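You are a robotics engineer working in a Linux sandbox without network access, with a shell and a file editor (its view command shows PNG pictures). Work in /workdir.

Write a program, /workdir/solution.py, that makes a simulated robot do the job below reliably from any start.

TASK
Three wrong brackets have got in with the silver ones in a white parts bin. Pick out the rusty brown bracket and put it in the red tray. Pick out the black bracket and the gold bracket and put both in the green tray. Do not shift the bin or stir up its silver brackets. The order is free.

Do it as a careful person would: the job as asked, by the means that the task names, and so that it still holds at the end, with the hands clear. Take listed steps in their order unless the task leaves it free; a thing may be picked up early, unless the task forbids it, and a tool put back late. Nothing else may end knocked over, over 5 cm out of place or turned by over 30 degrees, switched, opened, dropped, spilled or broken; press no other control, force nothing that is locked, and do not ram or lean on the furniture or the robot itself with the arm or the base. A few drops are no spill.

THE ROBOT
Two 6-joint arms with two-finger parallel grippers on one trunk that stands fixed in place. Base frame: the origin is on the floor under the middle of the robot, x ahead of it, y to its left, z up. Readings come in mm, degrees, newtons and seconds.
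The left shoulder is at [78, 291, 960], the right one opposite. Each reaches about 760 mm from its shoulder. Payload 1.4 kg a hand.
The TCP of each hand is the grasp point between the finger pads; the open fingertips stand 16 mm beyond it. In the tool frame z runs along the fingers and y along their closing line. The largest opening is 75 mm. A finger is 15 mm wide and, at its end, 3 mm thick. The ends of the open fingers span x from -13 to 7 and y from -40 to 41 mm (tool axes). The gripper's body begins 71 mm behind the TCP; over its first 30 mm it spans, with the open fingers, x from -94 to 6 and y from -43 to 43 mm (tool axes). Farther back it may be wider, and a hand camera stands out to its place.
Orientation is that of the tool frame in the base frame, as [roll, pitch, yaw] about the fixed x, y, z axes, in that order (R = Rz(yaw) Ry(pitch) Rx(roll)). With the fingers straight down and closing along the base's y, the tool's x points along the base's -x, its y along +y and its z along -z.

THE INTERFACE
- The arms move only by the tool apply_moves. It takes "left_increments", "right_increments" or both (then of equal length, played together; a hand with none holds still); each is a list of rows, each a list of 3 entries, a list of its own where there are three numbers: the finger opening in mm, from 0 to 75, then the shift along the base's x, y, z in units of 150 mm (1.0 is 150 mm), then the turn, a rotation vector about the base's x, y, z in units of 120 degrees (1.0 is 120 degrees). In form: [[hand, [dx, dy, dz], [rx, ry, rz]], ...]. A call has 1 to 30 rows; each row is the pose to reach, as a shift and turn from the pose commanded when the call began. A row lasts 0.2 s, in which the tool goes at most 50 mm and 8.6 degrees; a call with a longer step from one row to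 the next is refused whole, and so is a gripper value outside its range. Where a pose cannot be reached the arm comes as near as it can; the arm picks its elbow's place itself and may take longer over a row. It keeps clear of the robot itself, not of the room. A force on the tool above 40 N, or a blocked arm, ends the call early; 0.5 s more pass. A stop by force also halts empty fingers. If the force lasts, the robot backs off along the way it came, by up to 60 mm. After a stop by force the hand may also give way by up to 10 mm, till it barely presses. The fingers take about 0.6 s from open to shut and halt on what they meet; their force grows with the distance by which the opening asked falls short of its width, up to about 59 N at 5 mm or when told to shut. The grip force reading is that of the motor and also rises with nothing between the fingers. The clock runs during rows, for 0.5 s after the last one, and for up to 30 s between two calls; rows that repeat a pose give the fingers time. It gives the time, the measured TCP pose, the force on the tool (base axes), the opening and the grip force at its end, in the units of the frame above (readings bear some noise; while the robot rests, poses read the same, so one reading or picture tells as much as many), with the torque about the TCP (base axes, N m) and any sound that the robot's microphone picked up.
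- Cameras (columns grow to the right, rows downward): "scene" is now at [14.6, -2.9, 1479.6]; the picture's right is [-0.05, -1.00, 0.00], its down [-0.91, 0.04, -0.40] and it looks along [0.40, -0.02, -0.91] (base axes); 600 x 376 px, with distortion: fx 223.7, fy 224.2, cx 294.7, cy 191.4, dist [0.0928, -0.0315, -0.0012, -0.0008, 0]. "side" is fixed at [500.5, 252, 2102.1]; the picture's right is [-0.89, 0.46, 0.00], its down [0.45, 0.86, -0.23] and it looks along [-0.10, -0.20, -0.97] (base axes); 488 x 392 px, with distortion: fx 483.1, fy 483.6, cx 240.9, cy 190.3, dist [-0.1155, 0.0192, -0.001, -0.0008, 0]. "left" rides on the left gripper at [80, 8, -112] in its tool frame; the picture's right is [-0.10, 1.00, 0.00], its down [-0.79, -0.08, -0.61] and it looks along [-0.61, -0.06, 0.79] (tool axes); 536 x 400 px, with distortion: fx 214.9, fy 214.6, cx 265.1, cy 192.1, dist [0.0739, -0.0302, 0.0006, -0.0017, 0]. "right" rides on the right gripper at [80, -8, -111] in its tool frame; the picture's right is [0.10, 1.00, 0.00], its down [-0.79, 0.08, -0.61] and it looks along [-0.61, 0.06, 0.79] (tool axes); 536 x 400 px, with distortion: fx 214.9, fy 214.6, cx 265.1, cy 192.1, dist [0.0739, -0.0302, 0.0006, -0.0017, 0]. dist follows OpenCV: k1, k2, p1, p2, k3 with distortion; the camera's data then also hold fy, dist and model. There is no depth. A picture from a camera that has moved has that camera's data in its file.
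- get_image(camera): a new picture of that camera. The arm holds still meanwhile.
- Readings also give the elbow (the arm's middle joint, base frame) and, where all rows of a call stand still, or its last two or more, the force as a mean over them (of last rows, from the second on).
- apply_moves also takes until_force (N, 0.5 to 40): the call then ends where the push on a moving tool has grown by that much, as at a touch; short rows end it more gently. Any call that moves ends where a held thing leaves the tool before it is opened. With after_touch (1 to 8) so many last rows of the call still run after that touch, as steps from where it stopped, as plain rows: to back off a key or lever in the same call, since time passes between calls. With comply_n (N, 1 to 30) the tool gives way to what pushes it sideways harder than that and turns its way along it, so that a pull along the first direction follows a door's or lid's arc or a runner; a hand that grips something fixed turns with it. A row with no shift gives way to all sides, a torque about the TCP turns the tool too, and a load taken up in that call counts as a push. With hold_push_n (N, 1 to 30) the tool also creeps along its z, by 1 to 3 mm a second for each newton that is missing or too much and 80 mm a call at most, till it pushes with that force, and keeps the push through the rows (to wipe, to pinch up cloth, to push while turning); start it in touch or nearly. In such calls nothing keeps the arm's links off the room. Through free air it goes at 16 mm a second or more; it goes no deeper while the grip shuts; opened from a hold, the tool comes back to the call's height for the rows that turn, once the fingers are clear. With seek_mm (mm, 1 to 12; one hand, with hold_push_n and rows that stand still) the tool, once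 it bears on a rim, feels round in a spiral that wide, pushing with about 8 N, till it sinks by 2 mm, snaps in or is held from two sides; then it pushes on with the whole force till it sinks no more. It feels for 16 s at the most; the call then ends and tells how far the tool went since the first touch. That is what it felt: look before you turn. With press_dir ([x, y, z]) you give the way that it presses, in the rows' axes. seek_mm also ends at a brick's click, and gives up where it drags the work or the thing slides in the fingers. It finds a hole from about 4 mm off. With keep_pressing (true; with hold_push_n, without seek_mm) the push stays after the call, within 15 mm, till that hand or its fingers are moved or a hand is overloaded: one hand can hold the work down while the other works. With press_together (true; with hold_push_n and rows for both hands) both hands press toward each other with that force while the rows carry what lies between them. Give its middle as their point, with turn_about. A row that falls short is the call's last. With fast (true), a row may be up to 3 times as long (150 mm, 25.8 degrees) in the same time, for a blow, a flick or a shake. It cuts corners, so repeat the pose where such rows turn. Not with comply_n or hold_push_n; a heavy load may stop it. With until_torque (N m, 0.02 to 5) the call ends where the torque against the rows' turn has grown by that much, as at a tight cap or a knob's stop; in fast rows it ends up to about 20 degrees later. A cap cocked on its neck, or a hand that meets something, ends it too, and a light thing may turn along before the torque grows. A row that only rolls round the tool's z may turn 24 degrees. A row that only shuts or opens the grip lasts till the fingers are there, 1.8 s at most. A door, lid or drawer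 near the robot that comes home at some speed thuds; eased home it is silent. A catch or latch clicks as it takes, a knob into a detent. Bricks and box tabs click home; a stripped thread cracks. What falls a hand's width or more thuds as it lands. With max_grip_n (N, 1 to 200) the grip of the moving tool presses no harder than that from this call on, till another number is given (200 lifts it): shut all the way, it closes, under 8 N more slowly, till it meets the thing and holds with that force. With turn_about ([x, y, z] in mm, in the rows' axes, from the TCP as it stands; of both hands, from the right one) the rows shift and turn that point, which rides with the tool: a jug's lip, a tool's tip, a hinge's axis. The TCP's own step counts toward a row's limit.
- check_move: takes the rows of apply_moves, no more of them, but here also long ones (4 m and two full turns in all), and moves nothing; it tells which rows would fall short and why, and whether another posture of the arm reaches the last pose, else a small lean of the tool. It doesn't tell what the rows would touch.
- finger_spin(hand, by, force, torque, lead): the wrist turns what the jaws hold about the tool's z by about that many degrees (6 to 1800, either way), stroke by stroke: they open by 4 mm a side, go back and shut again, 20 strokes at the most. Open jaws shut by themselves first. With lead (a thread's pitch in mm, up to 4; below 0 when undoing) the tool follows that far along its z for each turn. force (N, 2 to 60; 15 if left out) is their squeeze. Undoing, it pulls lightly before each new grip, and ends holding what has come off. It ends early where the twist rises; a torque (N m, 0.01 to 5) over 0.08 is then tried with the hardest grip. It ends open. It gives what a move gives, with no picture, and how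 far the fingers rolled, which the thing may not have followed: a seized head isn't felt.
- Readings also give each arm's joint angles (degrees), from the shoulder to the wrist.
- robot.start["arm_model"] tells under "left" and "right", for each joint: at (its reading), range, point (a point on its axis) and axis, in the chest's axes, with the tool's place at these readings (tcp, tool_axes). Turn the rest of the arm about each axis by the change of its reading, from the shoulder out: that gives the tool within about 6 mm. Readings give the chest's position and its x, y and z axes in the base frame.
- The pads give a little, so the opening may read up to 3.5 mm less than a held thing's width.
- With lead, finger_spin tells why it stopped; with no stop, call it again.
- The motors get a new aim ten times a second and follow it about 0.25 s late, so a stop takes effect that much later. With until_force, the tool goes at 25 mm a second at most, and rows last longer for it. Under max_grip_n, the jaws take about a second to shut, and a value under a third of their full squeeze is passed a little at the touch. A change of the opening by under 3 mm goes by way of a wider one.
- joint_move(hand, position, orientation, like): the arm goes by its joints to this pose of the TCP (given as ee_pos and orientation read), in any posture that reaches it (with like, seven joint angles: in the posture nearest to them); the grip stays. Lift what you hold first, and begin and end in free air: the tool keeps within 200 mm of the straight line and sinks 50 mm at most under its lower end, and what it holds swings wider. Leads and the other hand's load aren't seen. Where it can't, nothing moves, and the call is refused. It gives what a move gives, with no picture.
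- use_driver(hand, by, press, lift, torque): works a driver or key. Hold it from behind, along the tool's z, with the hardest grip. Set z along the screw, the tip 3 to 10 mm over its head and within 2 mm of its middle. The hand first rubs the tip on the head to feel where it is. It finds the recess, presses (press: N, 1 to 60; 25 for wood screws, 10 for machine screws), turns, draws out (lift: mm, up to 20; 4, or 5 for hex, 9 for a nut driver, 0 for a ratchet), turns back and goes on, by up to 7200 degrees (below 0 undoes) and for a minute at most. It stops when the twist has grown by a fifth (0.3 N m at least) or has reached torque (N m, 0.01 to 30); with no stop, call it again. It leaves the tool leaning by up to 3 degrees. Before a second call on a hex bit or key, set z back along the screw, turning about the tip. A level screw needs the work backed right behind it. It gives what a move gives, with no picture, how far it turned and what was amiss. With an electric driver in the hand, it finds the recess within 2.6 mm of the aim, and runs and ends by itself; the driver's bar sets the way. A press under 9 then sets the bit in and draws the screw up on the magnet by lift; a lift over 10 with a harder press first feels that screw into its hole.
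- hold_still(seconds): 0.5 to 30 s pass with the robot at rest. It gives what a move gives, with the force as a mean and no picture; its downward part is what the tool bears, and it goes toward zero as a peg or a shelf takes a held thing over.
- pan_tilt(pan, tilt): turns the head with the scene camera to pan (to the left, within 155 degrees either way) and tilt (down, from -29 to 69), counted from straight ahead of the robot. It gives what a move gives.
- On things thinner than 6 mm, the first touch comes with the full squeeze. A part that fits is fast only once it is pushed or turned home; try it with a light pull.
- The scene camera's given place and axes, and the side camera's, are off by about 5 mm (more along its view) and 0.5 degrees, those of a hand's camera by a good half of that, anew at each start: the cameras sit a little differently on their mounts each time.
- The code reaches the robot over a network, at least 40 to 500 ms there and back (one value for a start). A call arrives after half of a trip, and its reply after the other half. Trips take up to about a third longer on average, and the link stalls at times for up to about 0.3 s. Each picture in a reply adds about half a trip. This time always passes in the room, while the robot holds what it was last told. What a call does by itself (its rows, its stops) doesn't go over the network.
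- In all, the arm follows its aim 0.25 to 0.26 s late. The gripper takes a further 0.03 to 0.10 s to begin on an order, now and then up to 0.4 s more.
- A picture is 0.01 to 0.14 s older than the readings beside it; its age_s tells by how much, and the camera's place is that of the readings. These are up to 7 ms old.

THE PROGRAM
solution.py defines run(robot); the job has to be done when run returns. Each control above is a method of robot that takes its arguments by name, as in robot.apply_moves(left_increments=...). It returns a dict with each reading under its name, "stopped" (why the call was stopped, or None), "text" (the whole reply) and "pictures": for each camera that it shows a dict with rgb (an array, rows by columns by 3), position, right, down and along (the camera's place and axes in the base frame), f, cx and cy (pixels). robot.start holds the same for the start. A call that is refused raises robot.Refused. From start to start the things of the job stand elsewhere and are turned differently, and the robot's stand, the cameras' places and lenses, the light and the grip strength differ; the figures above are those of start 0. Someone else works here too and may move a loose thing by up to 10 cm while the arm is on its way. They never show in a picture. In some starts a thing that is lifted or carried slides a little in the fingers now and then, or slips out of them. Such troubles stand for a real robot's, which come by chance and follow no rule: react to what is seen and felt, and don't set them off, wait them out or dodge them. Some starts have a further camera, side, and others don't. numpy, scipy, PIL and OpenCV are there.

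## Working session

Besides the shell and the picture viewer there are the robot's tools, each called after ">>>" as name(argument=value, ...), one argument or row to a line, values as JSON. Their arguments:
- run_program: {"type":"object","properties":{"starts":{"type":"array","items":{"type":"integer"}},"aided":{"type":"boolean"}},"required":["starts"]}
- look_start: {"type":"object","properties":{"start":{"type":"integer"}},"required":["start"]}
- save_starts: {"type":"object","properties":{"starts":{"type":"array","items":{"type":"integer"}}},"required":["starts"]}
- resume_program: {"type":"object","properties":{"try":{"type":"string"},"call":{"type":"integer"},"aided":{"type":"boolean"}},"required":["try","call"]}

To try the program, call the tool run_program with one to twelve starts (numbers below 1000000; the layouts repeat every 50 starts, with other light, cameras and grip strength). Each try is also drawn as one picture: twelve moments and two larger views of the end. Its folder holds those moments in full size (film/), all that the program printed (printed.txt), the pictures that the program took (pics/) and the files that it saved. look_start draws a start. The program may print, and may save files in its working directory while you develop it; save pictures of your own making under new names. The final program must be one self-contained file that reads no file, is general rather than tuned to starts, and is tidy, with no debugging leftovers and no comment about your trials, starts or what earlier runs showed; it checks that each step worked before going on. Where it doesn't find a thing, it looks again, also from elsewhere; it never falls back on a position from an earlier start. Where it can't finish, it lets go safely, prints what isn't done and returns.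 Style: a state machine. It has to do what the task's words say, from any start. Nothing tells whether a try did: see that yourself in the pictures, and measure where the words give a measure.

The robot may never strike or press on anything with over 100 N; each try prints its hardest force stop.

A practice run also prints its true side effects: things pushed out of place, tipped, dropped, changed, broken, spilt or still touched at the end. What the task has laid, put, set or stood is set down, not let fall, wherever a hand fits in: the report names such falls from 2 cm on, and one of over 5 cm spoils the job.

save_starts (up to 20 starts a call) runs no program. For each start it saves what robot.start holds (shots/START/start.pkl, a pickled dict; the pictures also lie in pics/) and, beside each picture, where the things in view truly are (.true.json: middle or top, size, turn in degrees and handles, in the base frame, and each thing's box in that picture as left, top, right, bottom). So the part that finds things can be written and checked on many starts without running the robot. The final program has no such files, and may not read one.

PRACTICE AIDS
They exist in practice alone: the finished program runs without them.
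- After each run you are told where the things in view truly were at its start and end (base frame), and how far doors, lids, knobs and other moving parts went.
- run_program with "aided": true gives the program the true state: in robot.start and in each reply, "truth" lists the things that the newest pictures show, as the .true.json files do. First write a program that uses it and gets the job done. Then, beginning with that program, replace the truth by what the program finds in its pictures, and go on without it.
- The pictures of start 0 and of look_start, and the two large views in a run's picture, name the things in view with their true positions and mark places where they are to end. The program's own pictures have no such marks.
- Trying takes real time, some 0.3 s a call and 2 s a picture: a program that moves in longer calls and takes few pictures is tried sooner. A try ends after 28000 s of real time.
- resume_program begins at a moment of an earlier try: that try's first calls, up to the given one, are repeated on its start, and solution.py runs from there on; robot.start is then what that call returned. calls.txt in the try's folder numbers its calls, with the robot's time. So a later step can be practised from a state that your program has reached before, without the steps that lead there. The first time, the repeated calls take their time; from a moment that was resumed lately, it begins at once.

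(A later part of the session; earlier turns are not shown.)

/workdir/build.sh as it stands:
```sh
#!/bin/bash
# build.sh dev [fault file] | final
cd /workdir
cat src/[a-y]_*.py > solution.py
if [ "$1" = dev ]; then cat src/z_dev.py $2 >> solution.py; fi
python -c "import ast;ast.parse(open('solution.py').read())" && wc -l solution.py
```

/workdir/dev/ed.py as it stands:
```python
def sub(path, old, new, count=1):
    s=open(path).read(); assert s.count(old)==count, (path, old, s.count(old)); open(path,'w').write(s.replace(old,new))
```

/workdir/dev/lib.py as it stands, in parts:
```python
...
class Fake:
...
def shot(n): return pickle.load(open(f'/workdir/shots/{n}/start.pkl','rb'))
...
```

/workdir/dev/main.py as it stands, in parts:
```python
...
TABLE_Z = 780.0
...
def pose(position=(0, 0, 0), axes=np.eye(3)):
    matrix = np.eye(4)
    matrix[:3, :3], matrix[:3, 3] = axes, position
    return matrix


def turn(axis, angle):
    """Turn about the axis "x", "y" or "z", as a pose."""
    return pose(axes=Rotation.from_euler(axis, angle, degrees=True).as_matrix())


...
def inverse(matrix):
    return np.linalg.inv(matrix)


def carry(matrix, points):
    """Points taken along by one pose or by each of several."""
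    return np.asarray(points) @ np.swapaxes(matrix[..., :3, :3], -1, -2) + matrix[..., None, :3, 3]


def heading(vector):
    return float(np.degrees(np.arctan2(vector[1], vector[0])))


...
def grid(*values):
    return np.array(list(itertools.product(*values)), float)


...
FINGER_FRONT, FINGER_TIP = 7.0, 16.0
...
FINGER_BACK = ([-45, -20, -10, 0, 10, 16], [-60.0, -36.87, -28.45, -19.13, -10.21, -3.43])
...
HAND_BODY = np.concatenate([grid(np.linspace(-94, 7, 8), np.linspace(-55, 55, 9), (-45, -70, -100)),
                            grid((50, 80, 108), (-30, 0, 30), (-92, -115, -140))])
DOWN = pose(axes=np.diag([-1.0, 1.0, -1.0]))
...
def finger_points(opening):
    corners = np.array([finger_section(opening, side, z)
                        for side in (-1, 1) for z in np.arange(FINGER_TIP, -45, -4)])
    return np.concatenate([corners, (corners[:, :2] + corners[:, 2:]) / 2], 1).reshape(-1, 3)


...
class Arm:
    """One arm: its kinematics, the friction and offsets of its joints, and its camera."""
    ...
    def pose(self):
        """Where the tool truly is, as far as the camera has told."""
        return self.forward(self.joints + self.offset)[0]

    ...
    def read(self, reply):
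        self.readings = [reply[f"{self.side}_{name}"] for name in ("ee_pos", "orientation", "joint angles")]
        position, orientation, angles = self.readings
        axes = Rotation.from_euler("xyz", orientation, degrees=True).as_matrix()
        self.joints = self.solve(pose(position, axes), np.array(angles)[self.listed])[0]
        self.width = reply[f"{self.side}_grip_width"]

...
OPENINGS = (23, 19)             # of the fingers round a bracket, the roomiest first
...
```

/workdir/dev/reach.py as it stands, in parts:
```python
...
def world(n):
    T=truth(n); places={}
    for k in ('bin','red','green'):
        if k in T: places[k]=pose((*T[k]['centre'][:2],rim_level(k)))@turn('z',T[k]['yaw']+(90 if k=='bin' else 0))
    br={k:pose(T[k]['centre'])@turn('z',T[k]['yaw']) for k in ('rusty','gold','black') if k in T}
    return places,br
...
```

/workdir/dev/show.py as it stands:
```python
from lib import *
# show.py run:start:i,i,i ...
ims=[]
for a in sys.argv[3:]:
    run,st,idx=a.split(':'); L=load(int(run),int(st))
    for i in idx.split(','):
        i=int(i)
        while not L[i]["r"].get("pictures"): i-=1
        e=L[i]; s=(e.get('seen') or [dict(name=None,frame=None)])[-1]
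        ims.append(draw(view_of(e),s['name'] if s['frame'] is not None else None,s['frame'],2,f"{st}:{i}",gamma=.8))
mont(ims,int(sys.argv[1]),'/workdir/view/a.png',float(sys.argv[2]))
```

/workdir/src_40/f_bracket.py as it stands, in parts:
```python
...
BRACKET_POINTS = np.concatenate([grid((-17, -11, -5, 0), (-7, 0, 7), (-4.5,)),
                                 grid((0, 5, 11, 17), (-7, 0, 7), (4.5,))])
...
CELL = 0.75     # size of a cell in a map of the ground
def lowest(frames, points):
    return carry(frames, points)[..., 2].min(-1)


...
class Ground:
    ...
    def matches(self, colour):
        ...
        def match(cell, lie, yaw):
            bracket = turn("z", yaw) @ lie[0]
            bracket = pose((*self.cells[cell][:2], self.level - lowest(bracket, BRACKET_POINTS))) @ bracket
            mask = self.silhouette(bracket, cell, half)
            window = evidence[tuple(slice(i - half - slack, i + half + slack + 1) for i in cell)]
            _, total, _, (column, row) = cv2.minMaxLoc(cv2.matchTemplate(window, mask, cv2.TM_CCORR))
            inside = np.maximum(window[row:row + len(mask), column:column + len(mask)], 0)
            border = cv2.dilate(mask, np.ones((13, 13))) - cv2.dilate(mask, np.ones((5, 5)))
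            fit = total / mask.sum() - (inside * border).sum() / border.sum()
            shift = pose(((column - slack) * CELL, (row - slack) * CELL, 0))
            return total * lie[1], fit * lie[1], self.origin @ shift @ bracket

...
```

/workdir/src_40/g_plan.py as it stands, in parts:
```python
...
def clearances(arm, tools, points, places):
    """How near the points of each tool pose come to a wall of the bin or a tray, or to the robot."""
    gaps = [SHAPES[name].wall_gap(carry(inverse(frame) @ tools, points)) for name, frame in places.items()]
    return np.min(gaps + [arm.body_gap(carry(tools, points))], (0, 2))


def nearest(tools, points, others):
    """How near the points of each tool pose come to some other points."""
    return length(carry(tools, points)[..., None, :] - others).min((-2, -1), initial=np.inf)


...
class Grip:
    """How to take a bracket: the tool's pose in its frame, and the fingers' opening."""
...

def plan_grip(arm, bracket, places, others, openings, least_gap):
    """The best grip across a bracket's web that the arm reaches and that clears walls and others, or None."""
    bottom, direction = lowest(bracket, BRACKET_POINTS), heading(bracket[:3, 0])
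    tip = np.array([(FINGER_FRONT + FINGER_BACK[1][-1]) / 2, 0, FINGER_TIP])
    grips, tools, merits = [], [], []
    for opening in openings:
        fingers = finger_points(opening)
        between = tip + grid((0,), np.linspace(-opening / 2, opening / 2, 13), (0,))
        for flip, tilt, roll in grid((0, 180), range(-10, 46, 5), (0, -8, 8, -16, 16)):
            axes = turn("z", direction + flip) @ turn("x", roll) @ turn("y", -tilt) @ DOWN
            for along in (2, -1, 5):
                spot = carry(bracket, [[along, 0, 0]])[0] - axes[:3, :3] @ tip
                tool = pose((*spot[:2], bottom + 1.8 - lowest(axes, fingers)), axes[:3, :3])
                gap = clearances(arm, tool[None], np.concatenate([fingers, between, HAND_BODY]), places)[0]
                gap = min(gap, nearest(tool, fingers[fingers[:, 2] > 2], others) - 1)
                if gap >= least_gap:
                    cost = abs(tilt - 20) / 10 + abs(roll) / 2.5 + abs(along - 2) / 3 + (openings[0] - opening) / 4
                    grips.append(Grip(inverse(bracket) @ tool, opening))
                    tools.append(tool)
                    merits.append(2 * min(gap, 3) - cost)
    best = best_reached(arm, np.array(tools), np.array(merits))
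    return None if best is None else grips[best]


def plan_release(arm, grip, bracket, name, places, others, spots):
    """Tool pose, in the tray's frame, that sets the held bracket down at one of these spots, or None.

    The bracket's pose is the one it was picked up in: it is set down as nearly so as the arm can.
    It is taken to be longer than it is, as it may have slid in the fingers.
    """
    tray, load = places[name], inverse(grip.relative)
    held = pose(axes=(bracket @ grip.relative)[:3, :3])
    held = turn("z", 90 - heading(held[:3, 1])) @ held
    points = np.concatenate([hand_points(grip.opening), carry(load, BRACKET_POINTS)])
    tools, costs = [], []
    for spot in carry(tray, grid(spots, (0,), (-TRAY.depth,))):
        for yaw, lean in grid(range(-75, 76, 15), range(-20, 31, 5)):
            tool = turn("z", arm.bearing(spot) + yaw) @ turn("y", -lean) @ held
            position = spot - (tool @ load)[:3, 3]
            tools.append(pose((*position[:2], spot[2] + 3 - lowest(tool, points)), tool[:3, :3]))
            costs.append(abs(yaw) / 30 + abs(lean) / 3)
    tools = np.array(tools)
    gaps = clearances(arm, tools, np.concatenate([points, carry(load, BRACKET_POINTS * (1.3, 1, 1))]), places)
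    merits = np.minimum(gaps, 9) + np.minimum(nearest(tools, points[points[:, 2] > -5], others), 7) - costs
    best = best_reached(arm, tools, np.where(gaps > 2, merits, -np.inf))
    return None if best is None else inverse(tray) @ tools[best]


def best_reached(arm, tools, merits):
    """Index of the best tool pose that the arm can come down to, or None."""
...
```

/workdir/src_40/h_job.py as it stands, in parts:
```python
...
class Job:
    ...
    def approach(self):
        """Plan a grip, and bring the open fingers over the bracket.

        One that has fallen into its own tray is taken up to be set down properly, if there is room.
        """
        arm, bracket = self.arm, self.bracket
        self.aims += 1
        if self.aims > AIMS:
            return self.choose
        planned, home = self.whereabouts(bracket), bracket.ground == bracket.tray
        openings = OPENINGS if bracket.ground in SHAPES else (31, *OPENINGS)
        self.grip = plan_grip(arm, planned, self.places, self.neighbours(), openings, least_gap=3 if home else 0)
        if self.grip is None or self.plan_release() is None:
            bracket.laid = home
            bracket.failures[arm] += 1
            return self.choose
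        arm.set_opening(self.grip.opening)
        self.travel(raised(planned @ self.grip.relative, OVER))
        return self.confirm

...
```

View /workdir/view/a.png

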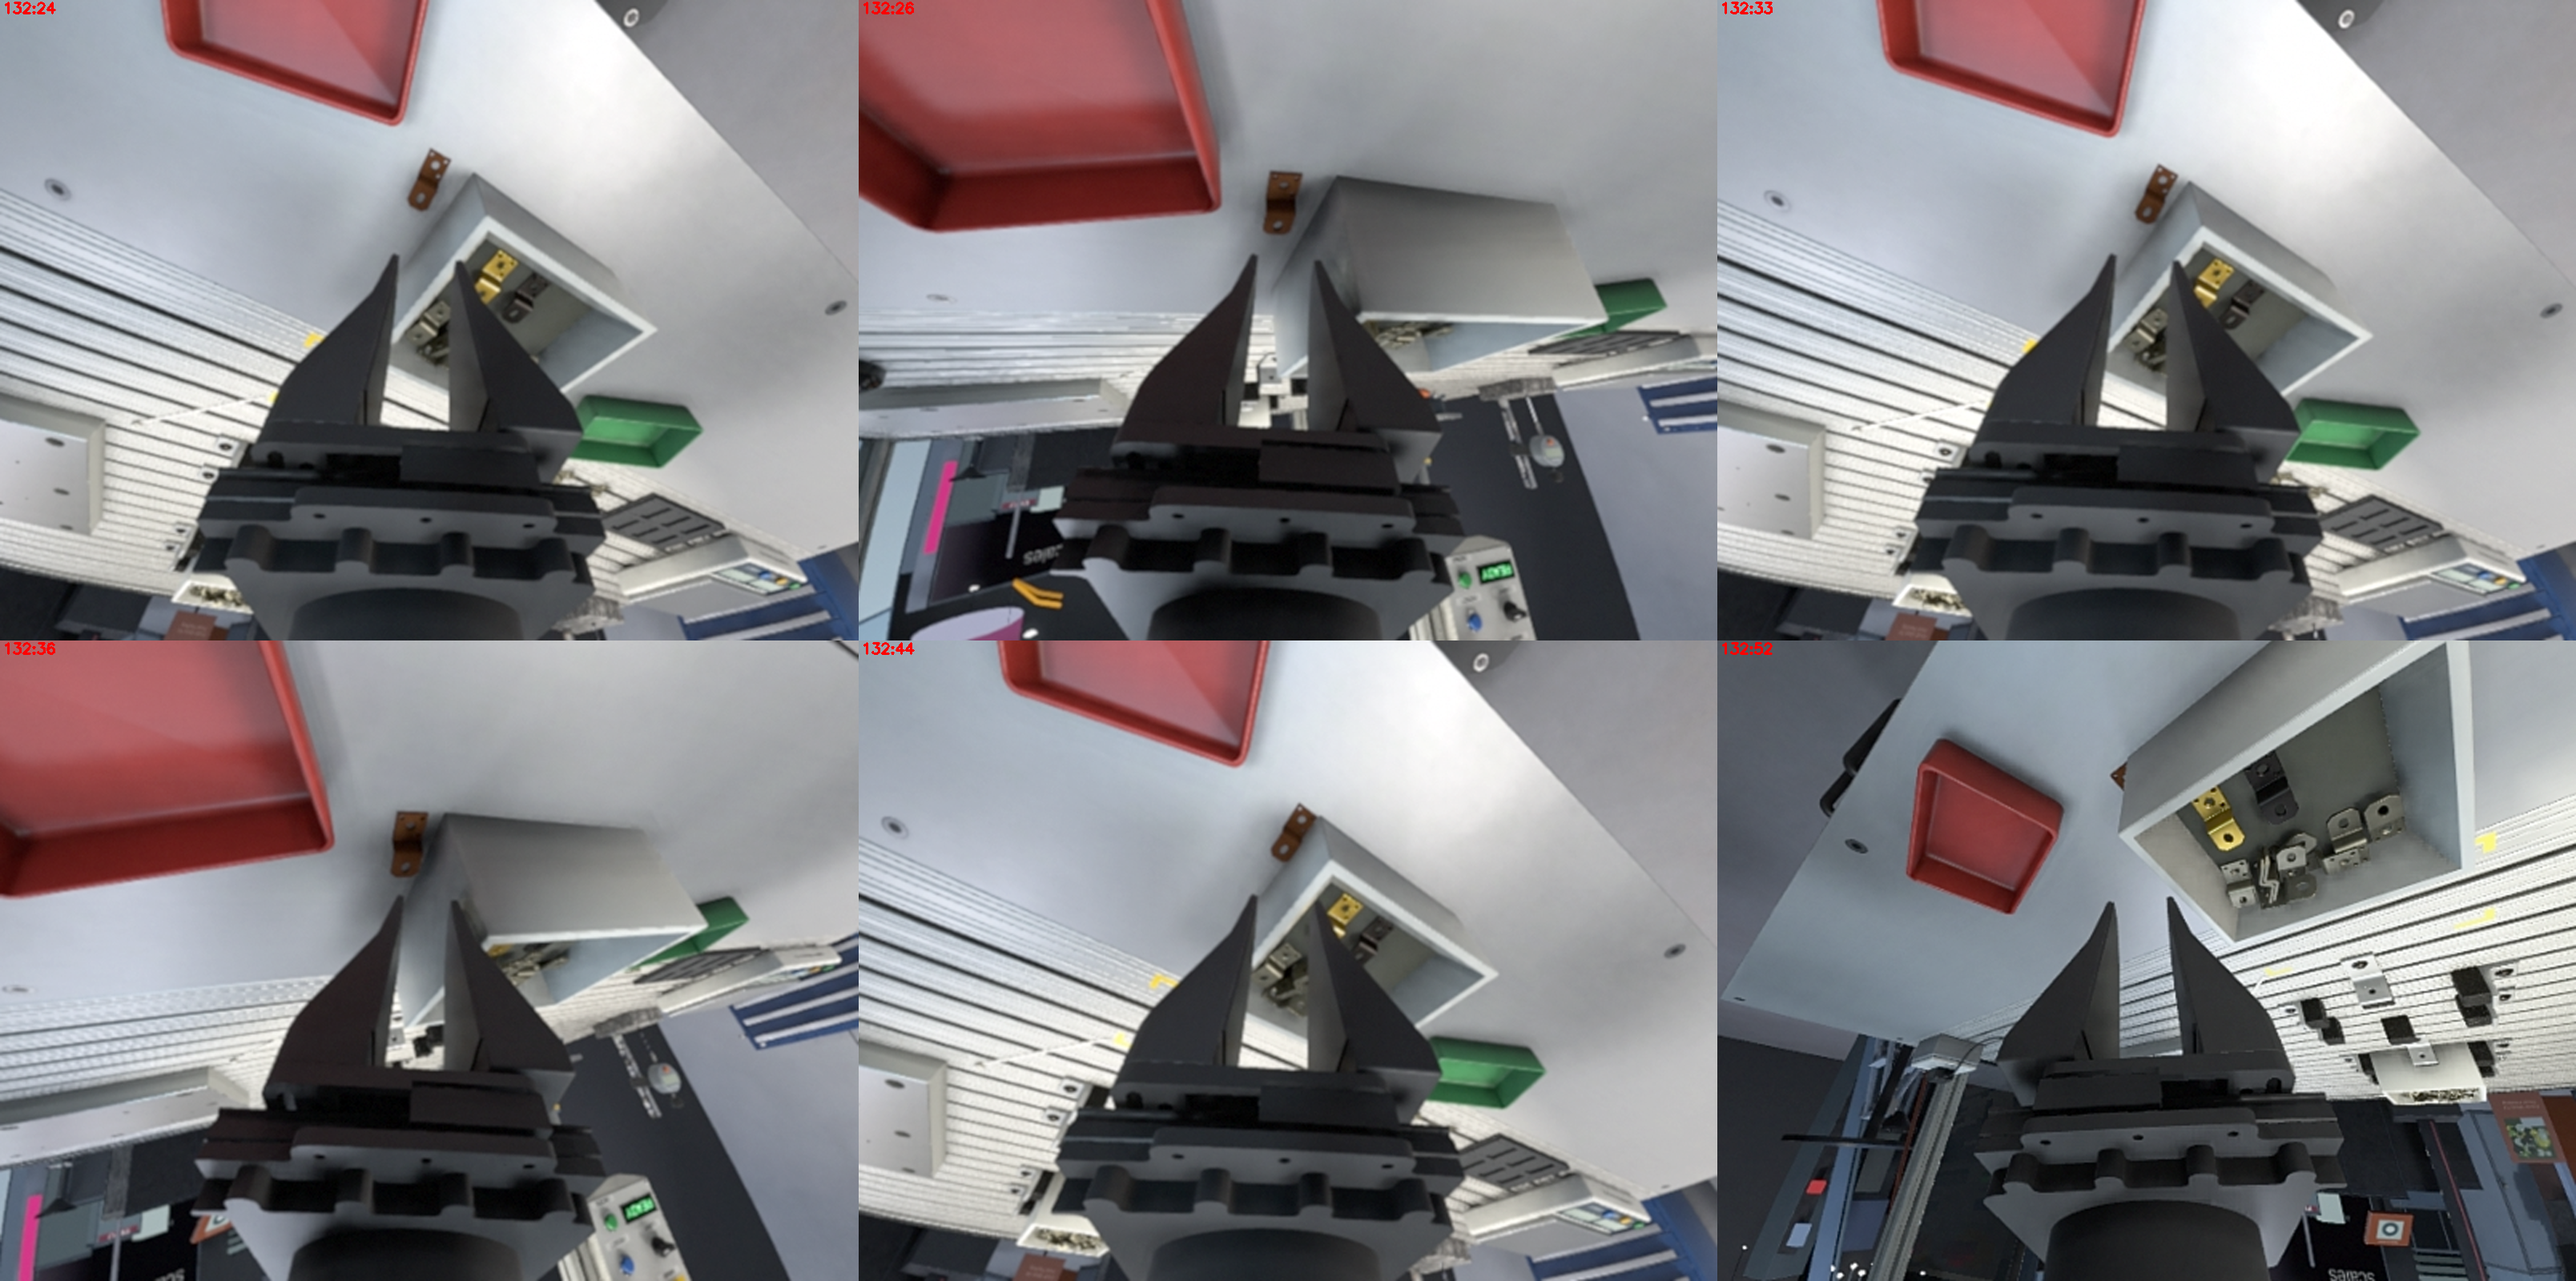

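```bash
cd /workdir; grep -n "FAULT\|black in green\|^\[.*\(set_down\|grasp\|recover\|approach\)" runs/040_start133/trace.txt | cut -c1-200 | tail -60
```

```text
17:[13 t=29.4] approach rusty right w=23.4
22:[15 t=36.8] grasp rusty right w=23.4
31:  FAULT drop rusty row 7 of 19 
32:[22 t=50.3] recover rusty right w=0.0
38:[25 t=58.4] approach rusty right w=23.1
42:[29 t=70.3] grasp rusty right w=31.2
53:[37 t=90.9] approach rusty right w=23.0
57:[40 t=101.4] grasp rusty right w=31.0
68:[48 t=118.2] approach rusty right w=22.9
72:[51 t=125.9] grasp rusty right w=19.2
85:[60 t=143.2] set_down rusty right w=13.4
106:[75 t=181.7] approach gold left w=23.0
111:[77 t=186.7] grasp gold left w=23.0
120:  FAULT drop gold row 11 of 21 
121:[84 t=201.7] recover gold left w=0.0
127:[87 t=206.5] approach gold left w=22.9
131:[90 t=214.0] approach gold left w=31.0
136:[93 t=220.9] grasp gold left w=31.0
149:[102 t=238.3] set_down gold left w=13.5
164:[112 t=261.2] approach black left w=23.1
169:[114 t=265.4] grasp black left w=23.1
178:  FAULT drop black row 12 of 20 
179:[121 t=280.8] recover black left w=0.0
186:      black in green: [(353, 0.4, [-34.8, 25.2, -19.5], -164, 1.0), (343, 0.35, [-37.8, 25.2, -19.5], -170, 1.0), (174, 0.15, [-26.5, 26.0, -19.9], 4, 0.9)]
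187:[125 t=291.3] approach black left w=23.1
207:[137 t=325.5] approach black right w=23.1
243:      black in green: [(449, 0.5, [-35.5, 25.2, -19.5], -168, 1.0), (292, 0.31, [-27.2, 26.0, -19.9], 4, 0.9), (430, 0.43, [-37.8, 24.5, -19.5], 0, 1.0)]
244:[166 t=414.3] approach black left w=23.1
258:[176 t=443.2] approach black right w=23.1
294:      black in green: [(498, 0.56, [-35.5, 25.2, -19.5], -168, 1.0), (330, 0.35, [-27.2, 26.8, -19.9], 8, 0.9), (488, 0.52, [-37.8, 25.2, -19.5], -170, 1.0)]
295:[205 t=531.0] approach black left w=23.1
309:[215 t=559.2] approach black right w=23.1
345:      black in green: [(448, 0.5, [-35.5, 25.2, -19.5], -168, 1.0), (438, 0.46, [-37.8, 25.2, -19.5], -170, 1.0), (276, 0.27, [-26.5, 26.8, -19.9], 6, 0.9)]
346:[244 t=646.1] approach black left w=23.1
```

```bash
cd /workdir; sed -n 178,215p runs/040_start133/trace.txt | cut -c1-220;  sed -n 38,72p runs/040_start133/trace.txt | cut -c1-220; cd dev; python show.py 3 0.6 40:133:124,136,165,24,28,39
```

```text
  FAULT drop black row 12 of 20 
[121 t=280.8] recover black left w=0.0
[122 t=282.6] choose black left w=23.1
[122 t=282.6] scout black left w=23.1
[122 t=282.6] locate black left w=23.1
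      123 move left to [441.0 315.8 917.3] err [-0.6 -0.0 -0.8 -0.1  0.2  0.2] trail [-0.17, -0.69, 0.17, 0.11, 0.29, 0.15]
    124 green q=0.97 moved [-0.8 -1.2  0.7] offset [-0.0 -0.2 -0.2 -1.2  3.0 -1.6] tool [442.4 314.3 916.7]
      gold in green: [(887, 0.94, [17.8, 1.2, -19.5], -38, 1.0), (881, 0.94, [17.8, 1.2, -19.5], -36, 1.0)]
      black in green: [(353, 0.4, [-34.8, 25.2, -19.5], -164, 1.0), (343, 0.35, [-37.8, 25.2, -19.5], -170, 1.0), (174, 0.15, [-26.5, 26.0, -19.9], 4, 0.9)]
[125 t=291.3] approach black left w=23.1
[125 t=291.3] choose black left w=23.1
      125 move left to [ 282.1  359.6 1020.0] err [ 0.3  0.2  1.5  0.1 -0.4  0.1] trail [-0.18, -0.36, 0.32, 0.21, 0.23, 0.13]
[126 t=298.2] scout rusty right w=19.5
[127 t=299.8] locate rusty right w=23.1
      127 move right to [ 477.7 -199.5  887.9] err [-2.1  0.8 -1.5  0.3  0.5 -0.2] trail [0.08, 0.49, -0.33, -0.48, 0.15, 0.14]
    128 red q=0.88 moved [ 0.1 -0.3  0.1] offset [-0.0 -0.1 -0.0  1.2 -0.4 -0.1] tool [ 475.8 -199.1  886.8]
      rusty in red: [(844, 0.79, [8.0, 2.0, -19.5], 4, 1.0), (860, 0.83, [8.0, 2.0, -19.5], 4, 1.0)]
[129 t=303.9] choose rusty right w=23.1
[129 t=303.9] scout black right w=23.1
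[129 t=303.9] locate black right w=23.1
      129 move right to [274.6 259.3 890.4] err [ 0.4 -0.3  1.4  0.1  0.0 -0.0] trail [0.17, 0.71, -0.29, -0.4, 0.04, 0.31]
      black in table: []
      131 move right to [323.2 166.0 890.4] err [-0.8  1.1 -2.2 -0.2  0.1  0.1] trail [-0.21, -0.93, 0.4, -0.56, -0.1, 0.28]
      black in table: []
      133 move right to [419.5 175.0 890.6] err [-1.0  0.9  0.4  0.2  0.1  0.1] trail [-0.18, 0.73, -0.46, 0.37, 0.34, 0.21]
      black in table: []
      135 move right to [392.2  12.3 909.7] err [-1.6 -0.5 -0.7 -0.2  0.3  0.2] trail [-0.23, -0.66, 0.07, -0.01, 0.04, 0.34]
    136 bin q=0.76 moved [-17.2  -8.1  -1.1] offset [-0.0  0.1  0.1  1.4 -0.5 -0.1] tool [389.2  11.2 906.5]
      black in bin: [(289, 0.41, [40.2, 53.8, -21.5], -130, 1.0)]
[137 t=325.5] approach black right w=23.1
[137 t=325.5] choose black right w=23.1
      137 move right to [ 286.6 -339.5 1020.0] err [ 0.9 -0.5  2.8 -0.0 -0.7 -0.1] trail [-0.02, -0.34, 0.48, 0.15, 0.14, 0.33]
[138 t=332.9] scout black left w=23.1
      138 move left to [440.2 314.7 917.3] err [-0.3  1.0 -0.5  0.2  0.0  0.0] trail [0.24, 0.53, -0.36, 0.22, 0.06, 0.22]
    139 green q=0.97 moved [ 2.0 -3.1 -0.2] offset [-0.0 -0.3 -0.2 -1.4  2.8 -1.6] tool [441.3 315.2 917.3]
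[140 t=337.4] locate black left w=23.1
      141 move left to [431.8  70.5 889.3] err [ 0.1  0.3 -1.8  0.1  0.1 -0.2] trail [0.24, -0.71, 0.15, -0.05, 0.09, 0.41]
      black in table: []
[25 t=58.4] approach rusty right w=23.1
      27 move right to [447.4 -72.1 837.5] err [-0.1  0.5  0.5 -0.0  0.0  0.0] trail [-0.21, 0.44, 0.44, -0.38, -0.15, 0.31]
[28 t=70.3] confirm rusty right w=31.2
      rusty in table: [(674, 0.6, [449.3, -66.7, 784.5], 6, 1.0), (703, 0.64, [447.8, -67.5, 784.5], 4, 1.0)]
[29 t=70.3] grasp rusty right w=31.2
      29 move right to [446.2 -71.8 814.5] err [ 0.3 -0.4  1.1  0.1  0.0 -0.0] trail [-0.11, 0.55, 0.44, -0.46, -0.03, 0.35]
    steer table 11.0 True [ 0.3 -0.4  1.1  0.1  0.0 -0.0]
      30 move right to [446.2 -71.8 803.5] err [-1.6 -0.1 -0.8 -0.0 -0.2  0.0] trail [-0.03, 0.74, -0.3, 0.23, 0.08, 0.3]
    steer table 0 True [-1.6 -0.1 -0.8 -0.0 -0.2  0.0]
[33 t=79.3] choose rusty right w=30.8
      33 move right to [445.0 -72.1 891.8] err [-0.3 -0.6 -1.5 -0.2  0.2 -0.1] trail [0.07, -0.84, -0.28, 0.08, 0.08, 0.31]
[34 t=82.3] scout rusty right w=30.8
[35 t=84.1] locate rusty right w=23.0
      35 move right to [444.4 -58.9 886.7] err [ 0.1 -0.3 -0.4 -0.1  0.1  0.0] trail [0.07, 0.44, -0.14, -0.02, 0.13, 0.38]
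      rusty in table: [(526, 0.6, [454.3, -61.0, 784.5], -146, 1.0), (530, 0.59, [453.6, -61.0, 784.5], 12, 1.0)]
[37 t=90.9] approach rusty right w=23.0
      38 move right to [452.7 -65.6 837.5] err [-0.2  0.1  1.4 -0.1  0.1 -0.1] trail [-0.23, 0.59, 0.46, -0.66, -0.25, 0.27]
[39 t=101.4] confirm rusty right w=31.0
      rusty in table: [(703, 0.63, [453.1, -60.7, 784.5], 14, 1.0), (733, 0.68, [453.1, -60.7, 784.5], 16, 1.0)]
[40 t=101.4] grasp rusty right w=31.0
      40 move right to [452.2 -65.3 814.5] err [-0.2 -0.5 -0.2  0.1  0.0 -0.1] trail [-0.16, 0.61, 0.12, -0.24, -0.13, 0.27]
    steer table 11.0 True [-0.2 -0.5 -0.2  0.1  0.0 -0.1]
      41 move right to [452.2 -65.3 803.5] err [-1.5 -0.4 -1.7 -0.2  0.3  0.0] trail [0.02, 0.45, 0.1, -0.4, 0.14, 0.31]
    steer table 0 True [-1.5 -0.4 -1.7 -0.2  0.3  0.0]
[44 t=110.3] choose rusty right w=30.9
      44 move right to [452.4 -64.2 891.9] err [ 0.2 -0.8 -0.1 -0.2 -0.0 -0.1] trail [0.03, -0.74, -0.19, -0.02, 0.09, 0.35]
[45 t=113.3] scout rusty right w=30.9
[46 t=115.1] locate rusty right w=22.9
      46 move right to [412.4 -81.4 890.6] err [ 1.2  0.5  2.8  0.4 -0.1 -0.3] trail [0.14, -0.54, 0.49, -0.56, 0.21, -0.01]
      rusty in table: [(638, 0.54, [461.1, -51.2, 784.5], 34, 1.0), (668, 0.58, [459.6, -52.0, 784.5], 34, 1.0)]
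[48 t=118.2] approach rusty right w=22.9
      49 move right to [458.0 -58.2 835.9] err [ 1.1 -0.3  1.9  0.0 -0.4 -0.0] trail [-0.16, 0.77, 0.31, -0.37, -0.28, 0.27]
[50 t=125.9] confirm rusty right w=19.2
      rusty in table: [(704, 0.62, [459.1, -53.2, 784.5], 36, 1.0), (734, 0.67, [459.1, -53.2, 784.5], 36, 1.0)]
[51 t=125.9] grasp rusty right w=19.2
```

View /workdir/view/a.png

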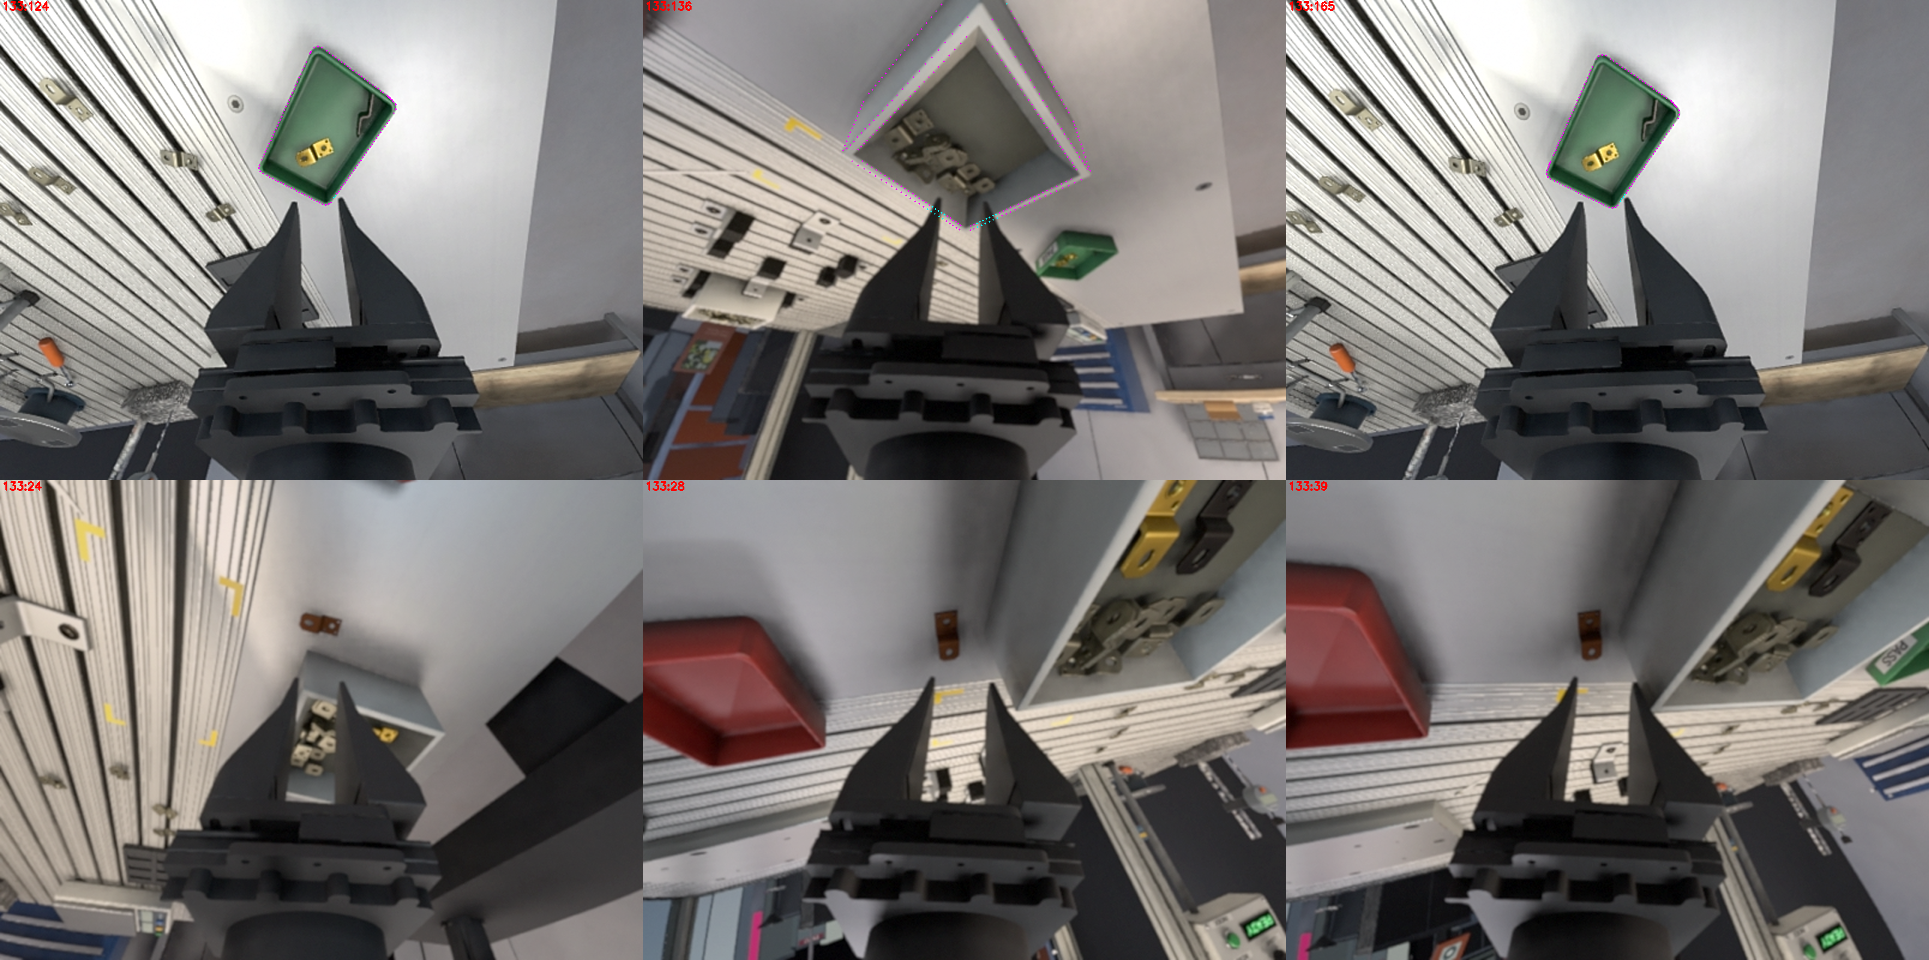

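```bash
cd /workdir; export OMP_NUM_THREADS=1 OPENBLAS_NUM_THREADS=1; PYTHONPATH=dev python - <<'E'
from ed import sub
p='src/g_plan.py'
s=open(p).read()
a=s.index('def plan_grip('); b=s.index('def plan_release(')
s=s[:a]+'''def plan_grip(arm, bracket, places, others, openings, least_gap):
    """The best grip across a bracket's web that the arm reaches and that clears walls and others, or None."""
    bottom, direction = lowest(bracket, BRACKET_POINTS), heading(bracket[:3, 0])
    bottom += 1.8 if bottom > TABLE_Z + 1 else 0        # the fingertips may touch the table, but no container
    tip = np.array([(FINGER_FRONT + FINGER_BACK[1][-1]) / 2, 0, FINGER_TIP])
    grips, tools, merits = [], [], []
    for opening in openings:
        fingers = finger_points(opening)
        between = tip + grid((0,), np.linspace(-opening / 2, opening / 2, 13), (0,))
        for way, tilt, roll in grid((1, -1), range(-10, 46, 5), (0, -8, 8, -16, 16)):
            axes = turn("z", direction + 180 * (way < 0)) @ turn("x", roll) @ turn("y", -tilt) @ DOWN
            for along in (2, -1, 5):
                spot = carry(bracket, [[way * along, 0, 0]])[0] - axes[:3, :3] @ tip
                tool = pose((*spot[:2], bottom - lowest(axes, fingers)), axes[:3, :3])
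                gap = clearances(arm, tool[None], np.concatenate([fingers, between, HAND_BODY]), places)[0]
                gap = min(gap, nearest(tool, fingers[fingers[:, 2] > 2], others) - 1)
                if gap >= least_gap:
                    too_high = max(carry(tool, tip + grid((0,), (-7, 7), (0,)))[:, 2].max() - bracket[2, 3] - 1, 0)
                    cost = abs(tilt - 20) / 10 + abs(roll) / 2.5 + abs(along - 2) / 3 + (openings[0] - opening) / 4
                    grips.append(Grip(inverse(bracket) @ tool, opening))
                    tools.append(tool)
                    merits.append(2 * (min(gap, 3) - too_high) - cost)
    best = best_reached(arm, np.array(tools), np.array(merits))
    return None if best is None else grips[best]


'''+s[b:]
open(p,'w').write(s)
sub('src/h_job.py','''            bracket.laid = home
            bracket.failures[arm] += 1
            return self.choose
''','''            if home:
                bracket.laid, bracket.seen_after = True, self.picks
            else:
                bracket.failures[arm] += 1
            return self.choose
''')
sub('src/f_bracket.py','''            shift = pose(((column - slack) * CELL, (row - slack) * CELL, 0))
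''','''            fit *= self.floor[cell[0] + row - slack, cell[1] + column - slack]
            shift = pose(((column - slack) * CELL, (row - slack) * CELL, 0))
''')
E
cat dev/reach.py; head -5 dev/reach.txt
```

```text
from lib import *
NAMES={'white parts bin':'bin','reject tray':'red','pass tray':'green','black bracket':'black','rusty bracket':'rusty','yellow zinc bracket':'gold'}
def truth(n):
    T={}
    for c in ('left','right','scene','side'):
        f=f'/workdir/shots/{n}/pics/000_{c}.true.json'
        if os.path.exists(f):
            t=json.load(open(f))
            for x in (t if isinstance(t,list) else t['things']):
                if x['name'] in NAMES and x['centre'][0]<900: T[NAMES[x['name']]]=x
    return T
def world(n):
    T=truth(n); places={}
    for k in ('bin','red','green'):
        if k in T: places[k]=pose((*T[k]['centre'][:2],rim_level(k)))@turn('z',T[k]['yaw']+(90 if k=='bin' else 0))
    br={k:pose(T[k]['centre'])@turn('z',T[k]['yaw']) for k in ('rusty','gold','black') if k in T}
    return places,br
if __name__=='__main__':
  for n in range(int(sys.argv[1]),int(sys.argv[2])):
    places,br=world(n); R=Fake(shot(n)); out=[]
    for side in ('left','right'):
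        arm=Arm(R,side); arm.width=23
        s=''
        for k in places:
            for D in (NEAR,FAR):
                t=plan_look(arm,k,places[k],D,(),places)
                s+=f" {k[0]}{'-- ' if t is None else '%3d'%arm.posture(t,arm.rest)[2]}"
        s+=' |'
        for k,b in br.items():
            g=plan_grip(arm,b,places,np.zeros((0,3)),OPENINGS,0)
            r=g and DESTINATION[k] in places and plan_release(arm,g,b,DESTINATION[k],places,np.zeros((0,3)),(-21,21) if k!='rusty' else (0,))
            s+=f" {k[:2]}:{'--' if g is None else '%3d'%arm.posture(b@g.relative,arm.rest)[2]}/{'-- ' if r is None or r is False else '%3d'%arm.posture(places[DESTINATION[k]]@r,arm.rest)[2]}"
        out.append(s)
    print(f'{n:2}',' || '.join(out),flush=True)
 0  b 74 b 74 r 53 r 57 g 87 g 85 | ru: 89/ 46 go: 76/119 bl: 83/119 ||  b 70 b 90 r 74 r 92 g 56 g 39 | ru: 63/115 go: 79/ 44 bl: 72/ 44
 1  b 56 b 82 r 49 r 40 g 74 g 84 | ru: 98/ 51 go: 88/107 bl: 93/107 ||  b 78 b 79 r 53 r 55 g--  g 39 | ru: 49/ 94 go: 64/--  bl: 53/-- 
 2  b 47 b 42 r 46 r 60 g 48 g 80 | ru: 59/ 48 go: 47/ 80 bl: 48/ 76 ||  b 56 b 57 r 67 r 67 g 42 g 41 | ru: 61/ 94 go: 76/ 46 bl: 69/ 46
 3  b 84 b 82 r 41 r 41 g 76 g 89 | ru: 98/ 58 go: 88/101 bl: 94/101 ||  b 51 b 47 r 80 r 98 g--  g 42 | ru: 49/127 go: 64/--  bl: 53/-- 
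 4  b 80 b 74 r 72 r 75 g 87 g 85 | ru: 89/ 44 go: 75/121 bl: 83/121 ||  b 89 b 90 r 65 r 66 g 62 g 68 | ru: 62/ 93 go: 79/ 58 bl: 72/ 58
```

```bash
cd /workdir/dev; export OMP_NUM_THREADS=1 OPENBLAS_NUM_THREADS=1; cat > t42.py <<'E'
from reach import *
s=open('../src_40/g_plan.py').read(); s=s[s.index('def plan_grip('):s.index('def plan_release(')].replace('def plan_grip','def old_grip'); exec(s,main.__dict__)
from collections import Counter
C=Counter()
for n in range(int(sys.argv[1]),50,2):
    places,br=world(n); R=Fake(shot(n))
    for side in ('left','right'):
        arm=Arm(R,side); arm.width=23
        for k,b in br.items():
            g=[f(arm,b,places,np.zeros((0,3)),OPENINGS,0) for f in (main.old_grip,plan_grip)]
            d=lambda g: None if g is None else (tuple(Rotation.from_matrix((g.relative@DOWN)[:3,:3]).as_euler('yxz',degrees=True).round().astype(int).tolist()),g.opening)
            C[d(g[1])]+=1
            if (g[0] is None)!=(g[1] is None) or g[0] is not None and np.abs(g[0].relative-g[1].relative).max()>.01: print(n,side,k,d(g[0]),d(g[1]))
print(C)
E
python t42.py 0 & sleep 2; python t42.py 1; wait
```

```text
28 right gold ((-40, 16, 0), 23) ((-40, 16, 0), 19)
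Counter({((-20, 0, 0), 23): 130, ((-25, 0, 0), 23): 11, ((-30, 0, 0), 23): 4, ((-35, 0, 0), 23): 2, None: 2, ((-40, 16, 0), 19): 1})
Counter({((-20, 0, 0), 23): 124, ((-25, 0, 0), 23): 14, ((-30, 0, 0), 23): 5, ((-35, 0, 0), 23): 4, ((-45, 0, 0), 23): 1, None: 1, ((-40, -8, 0), 23): 1})
```

```bash
cd /workdir; ./build.sh dev dev/fault_slip.py
```

```text
1503 solution.py
```

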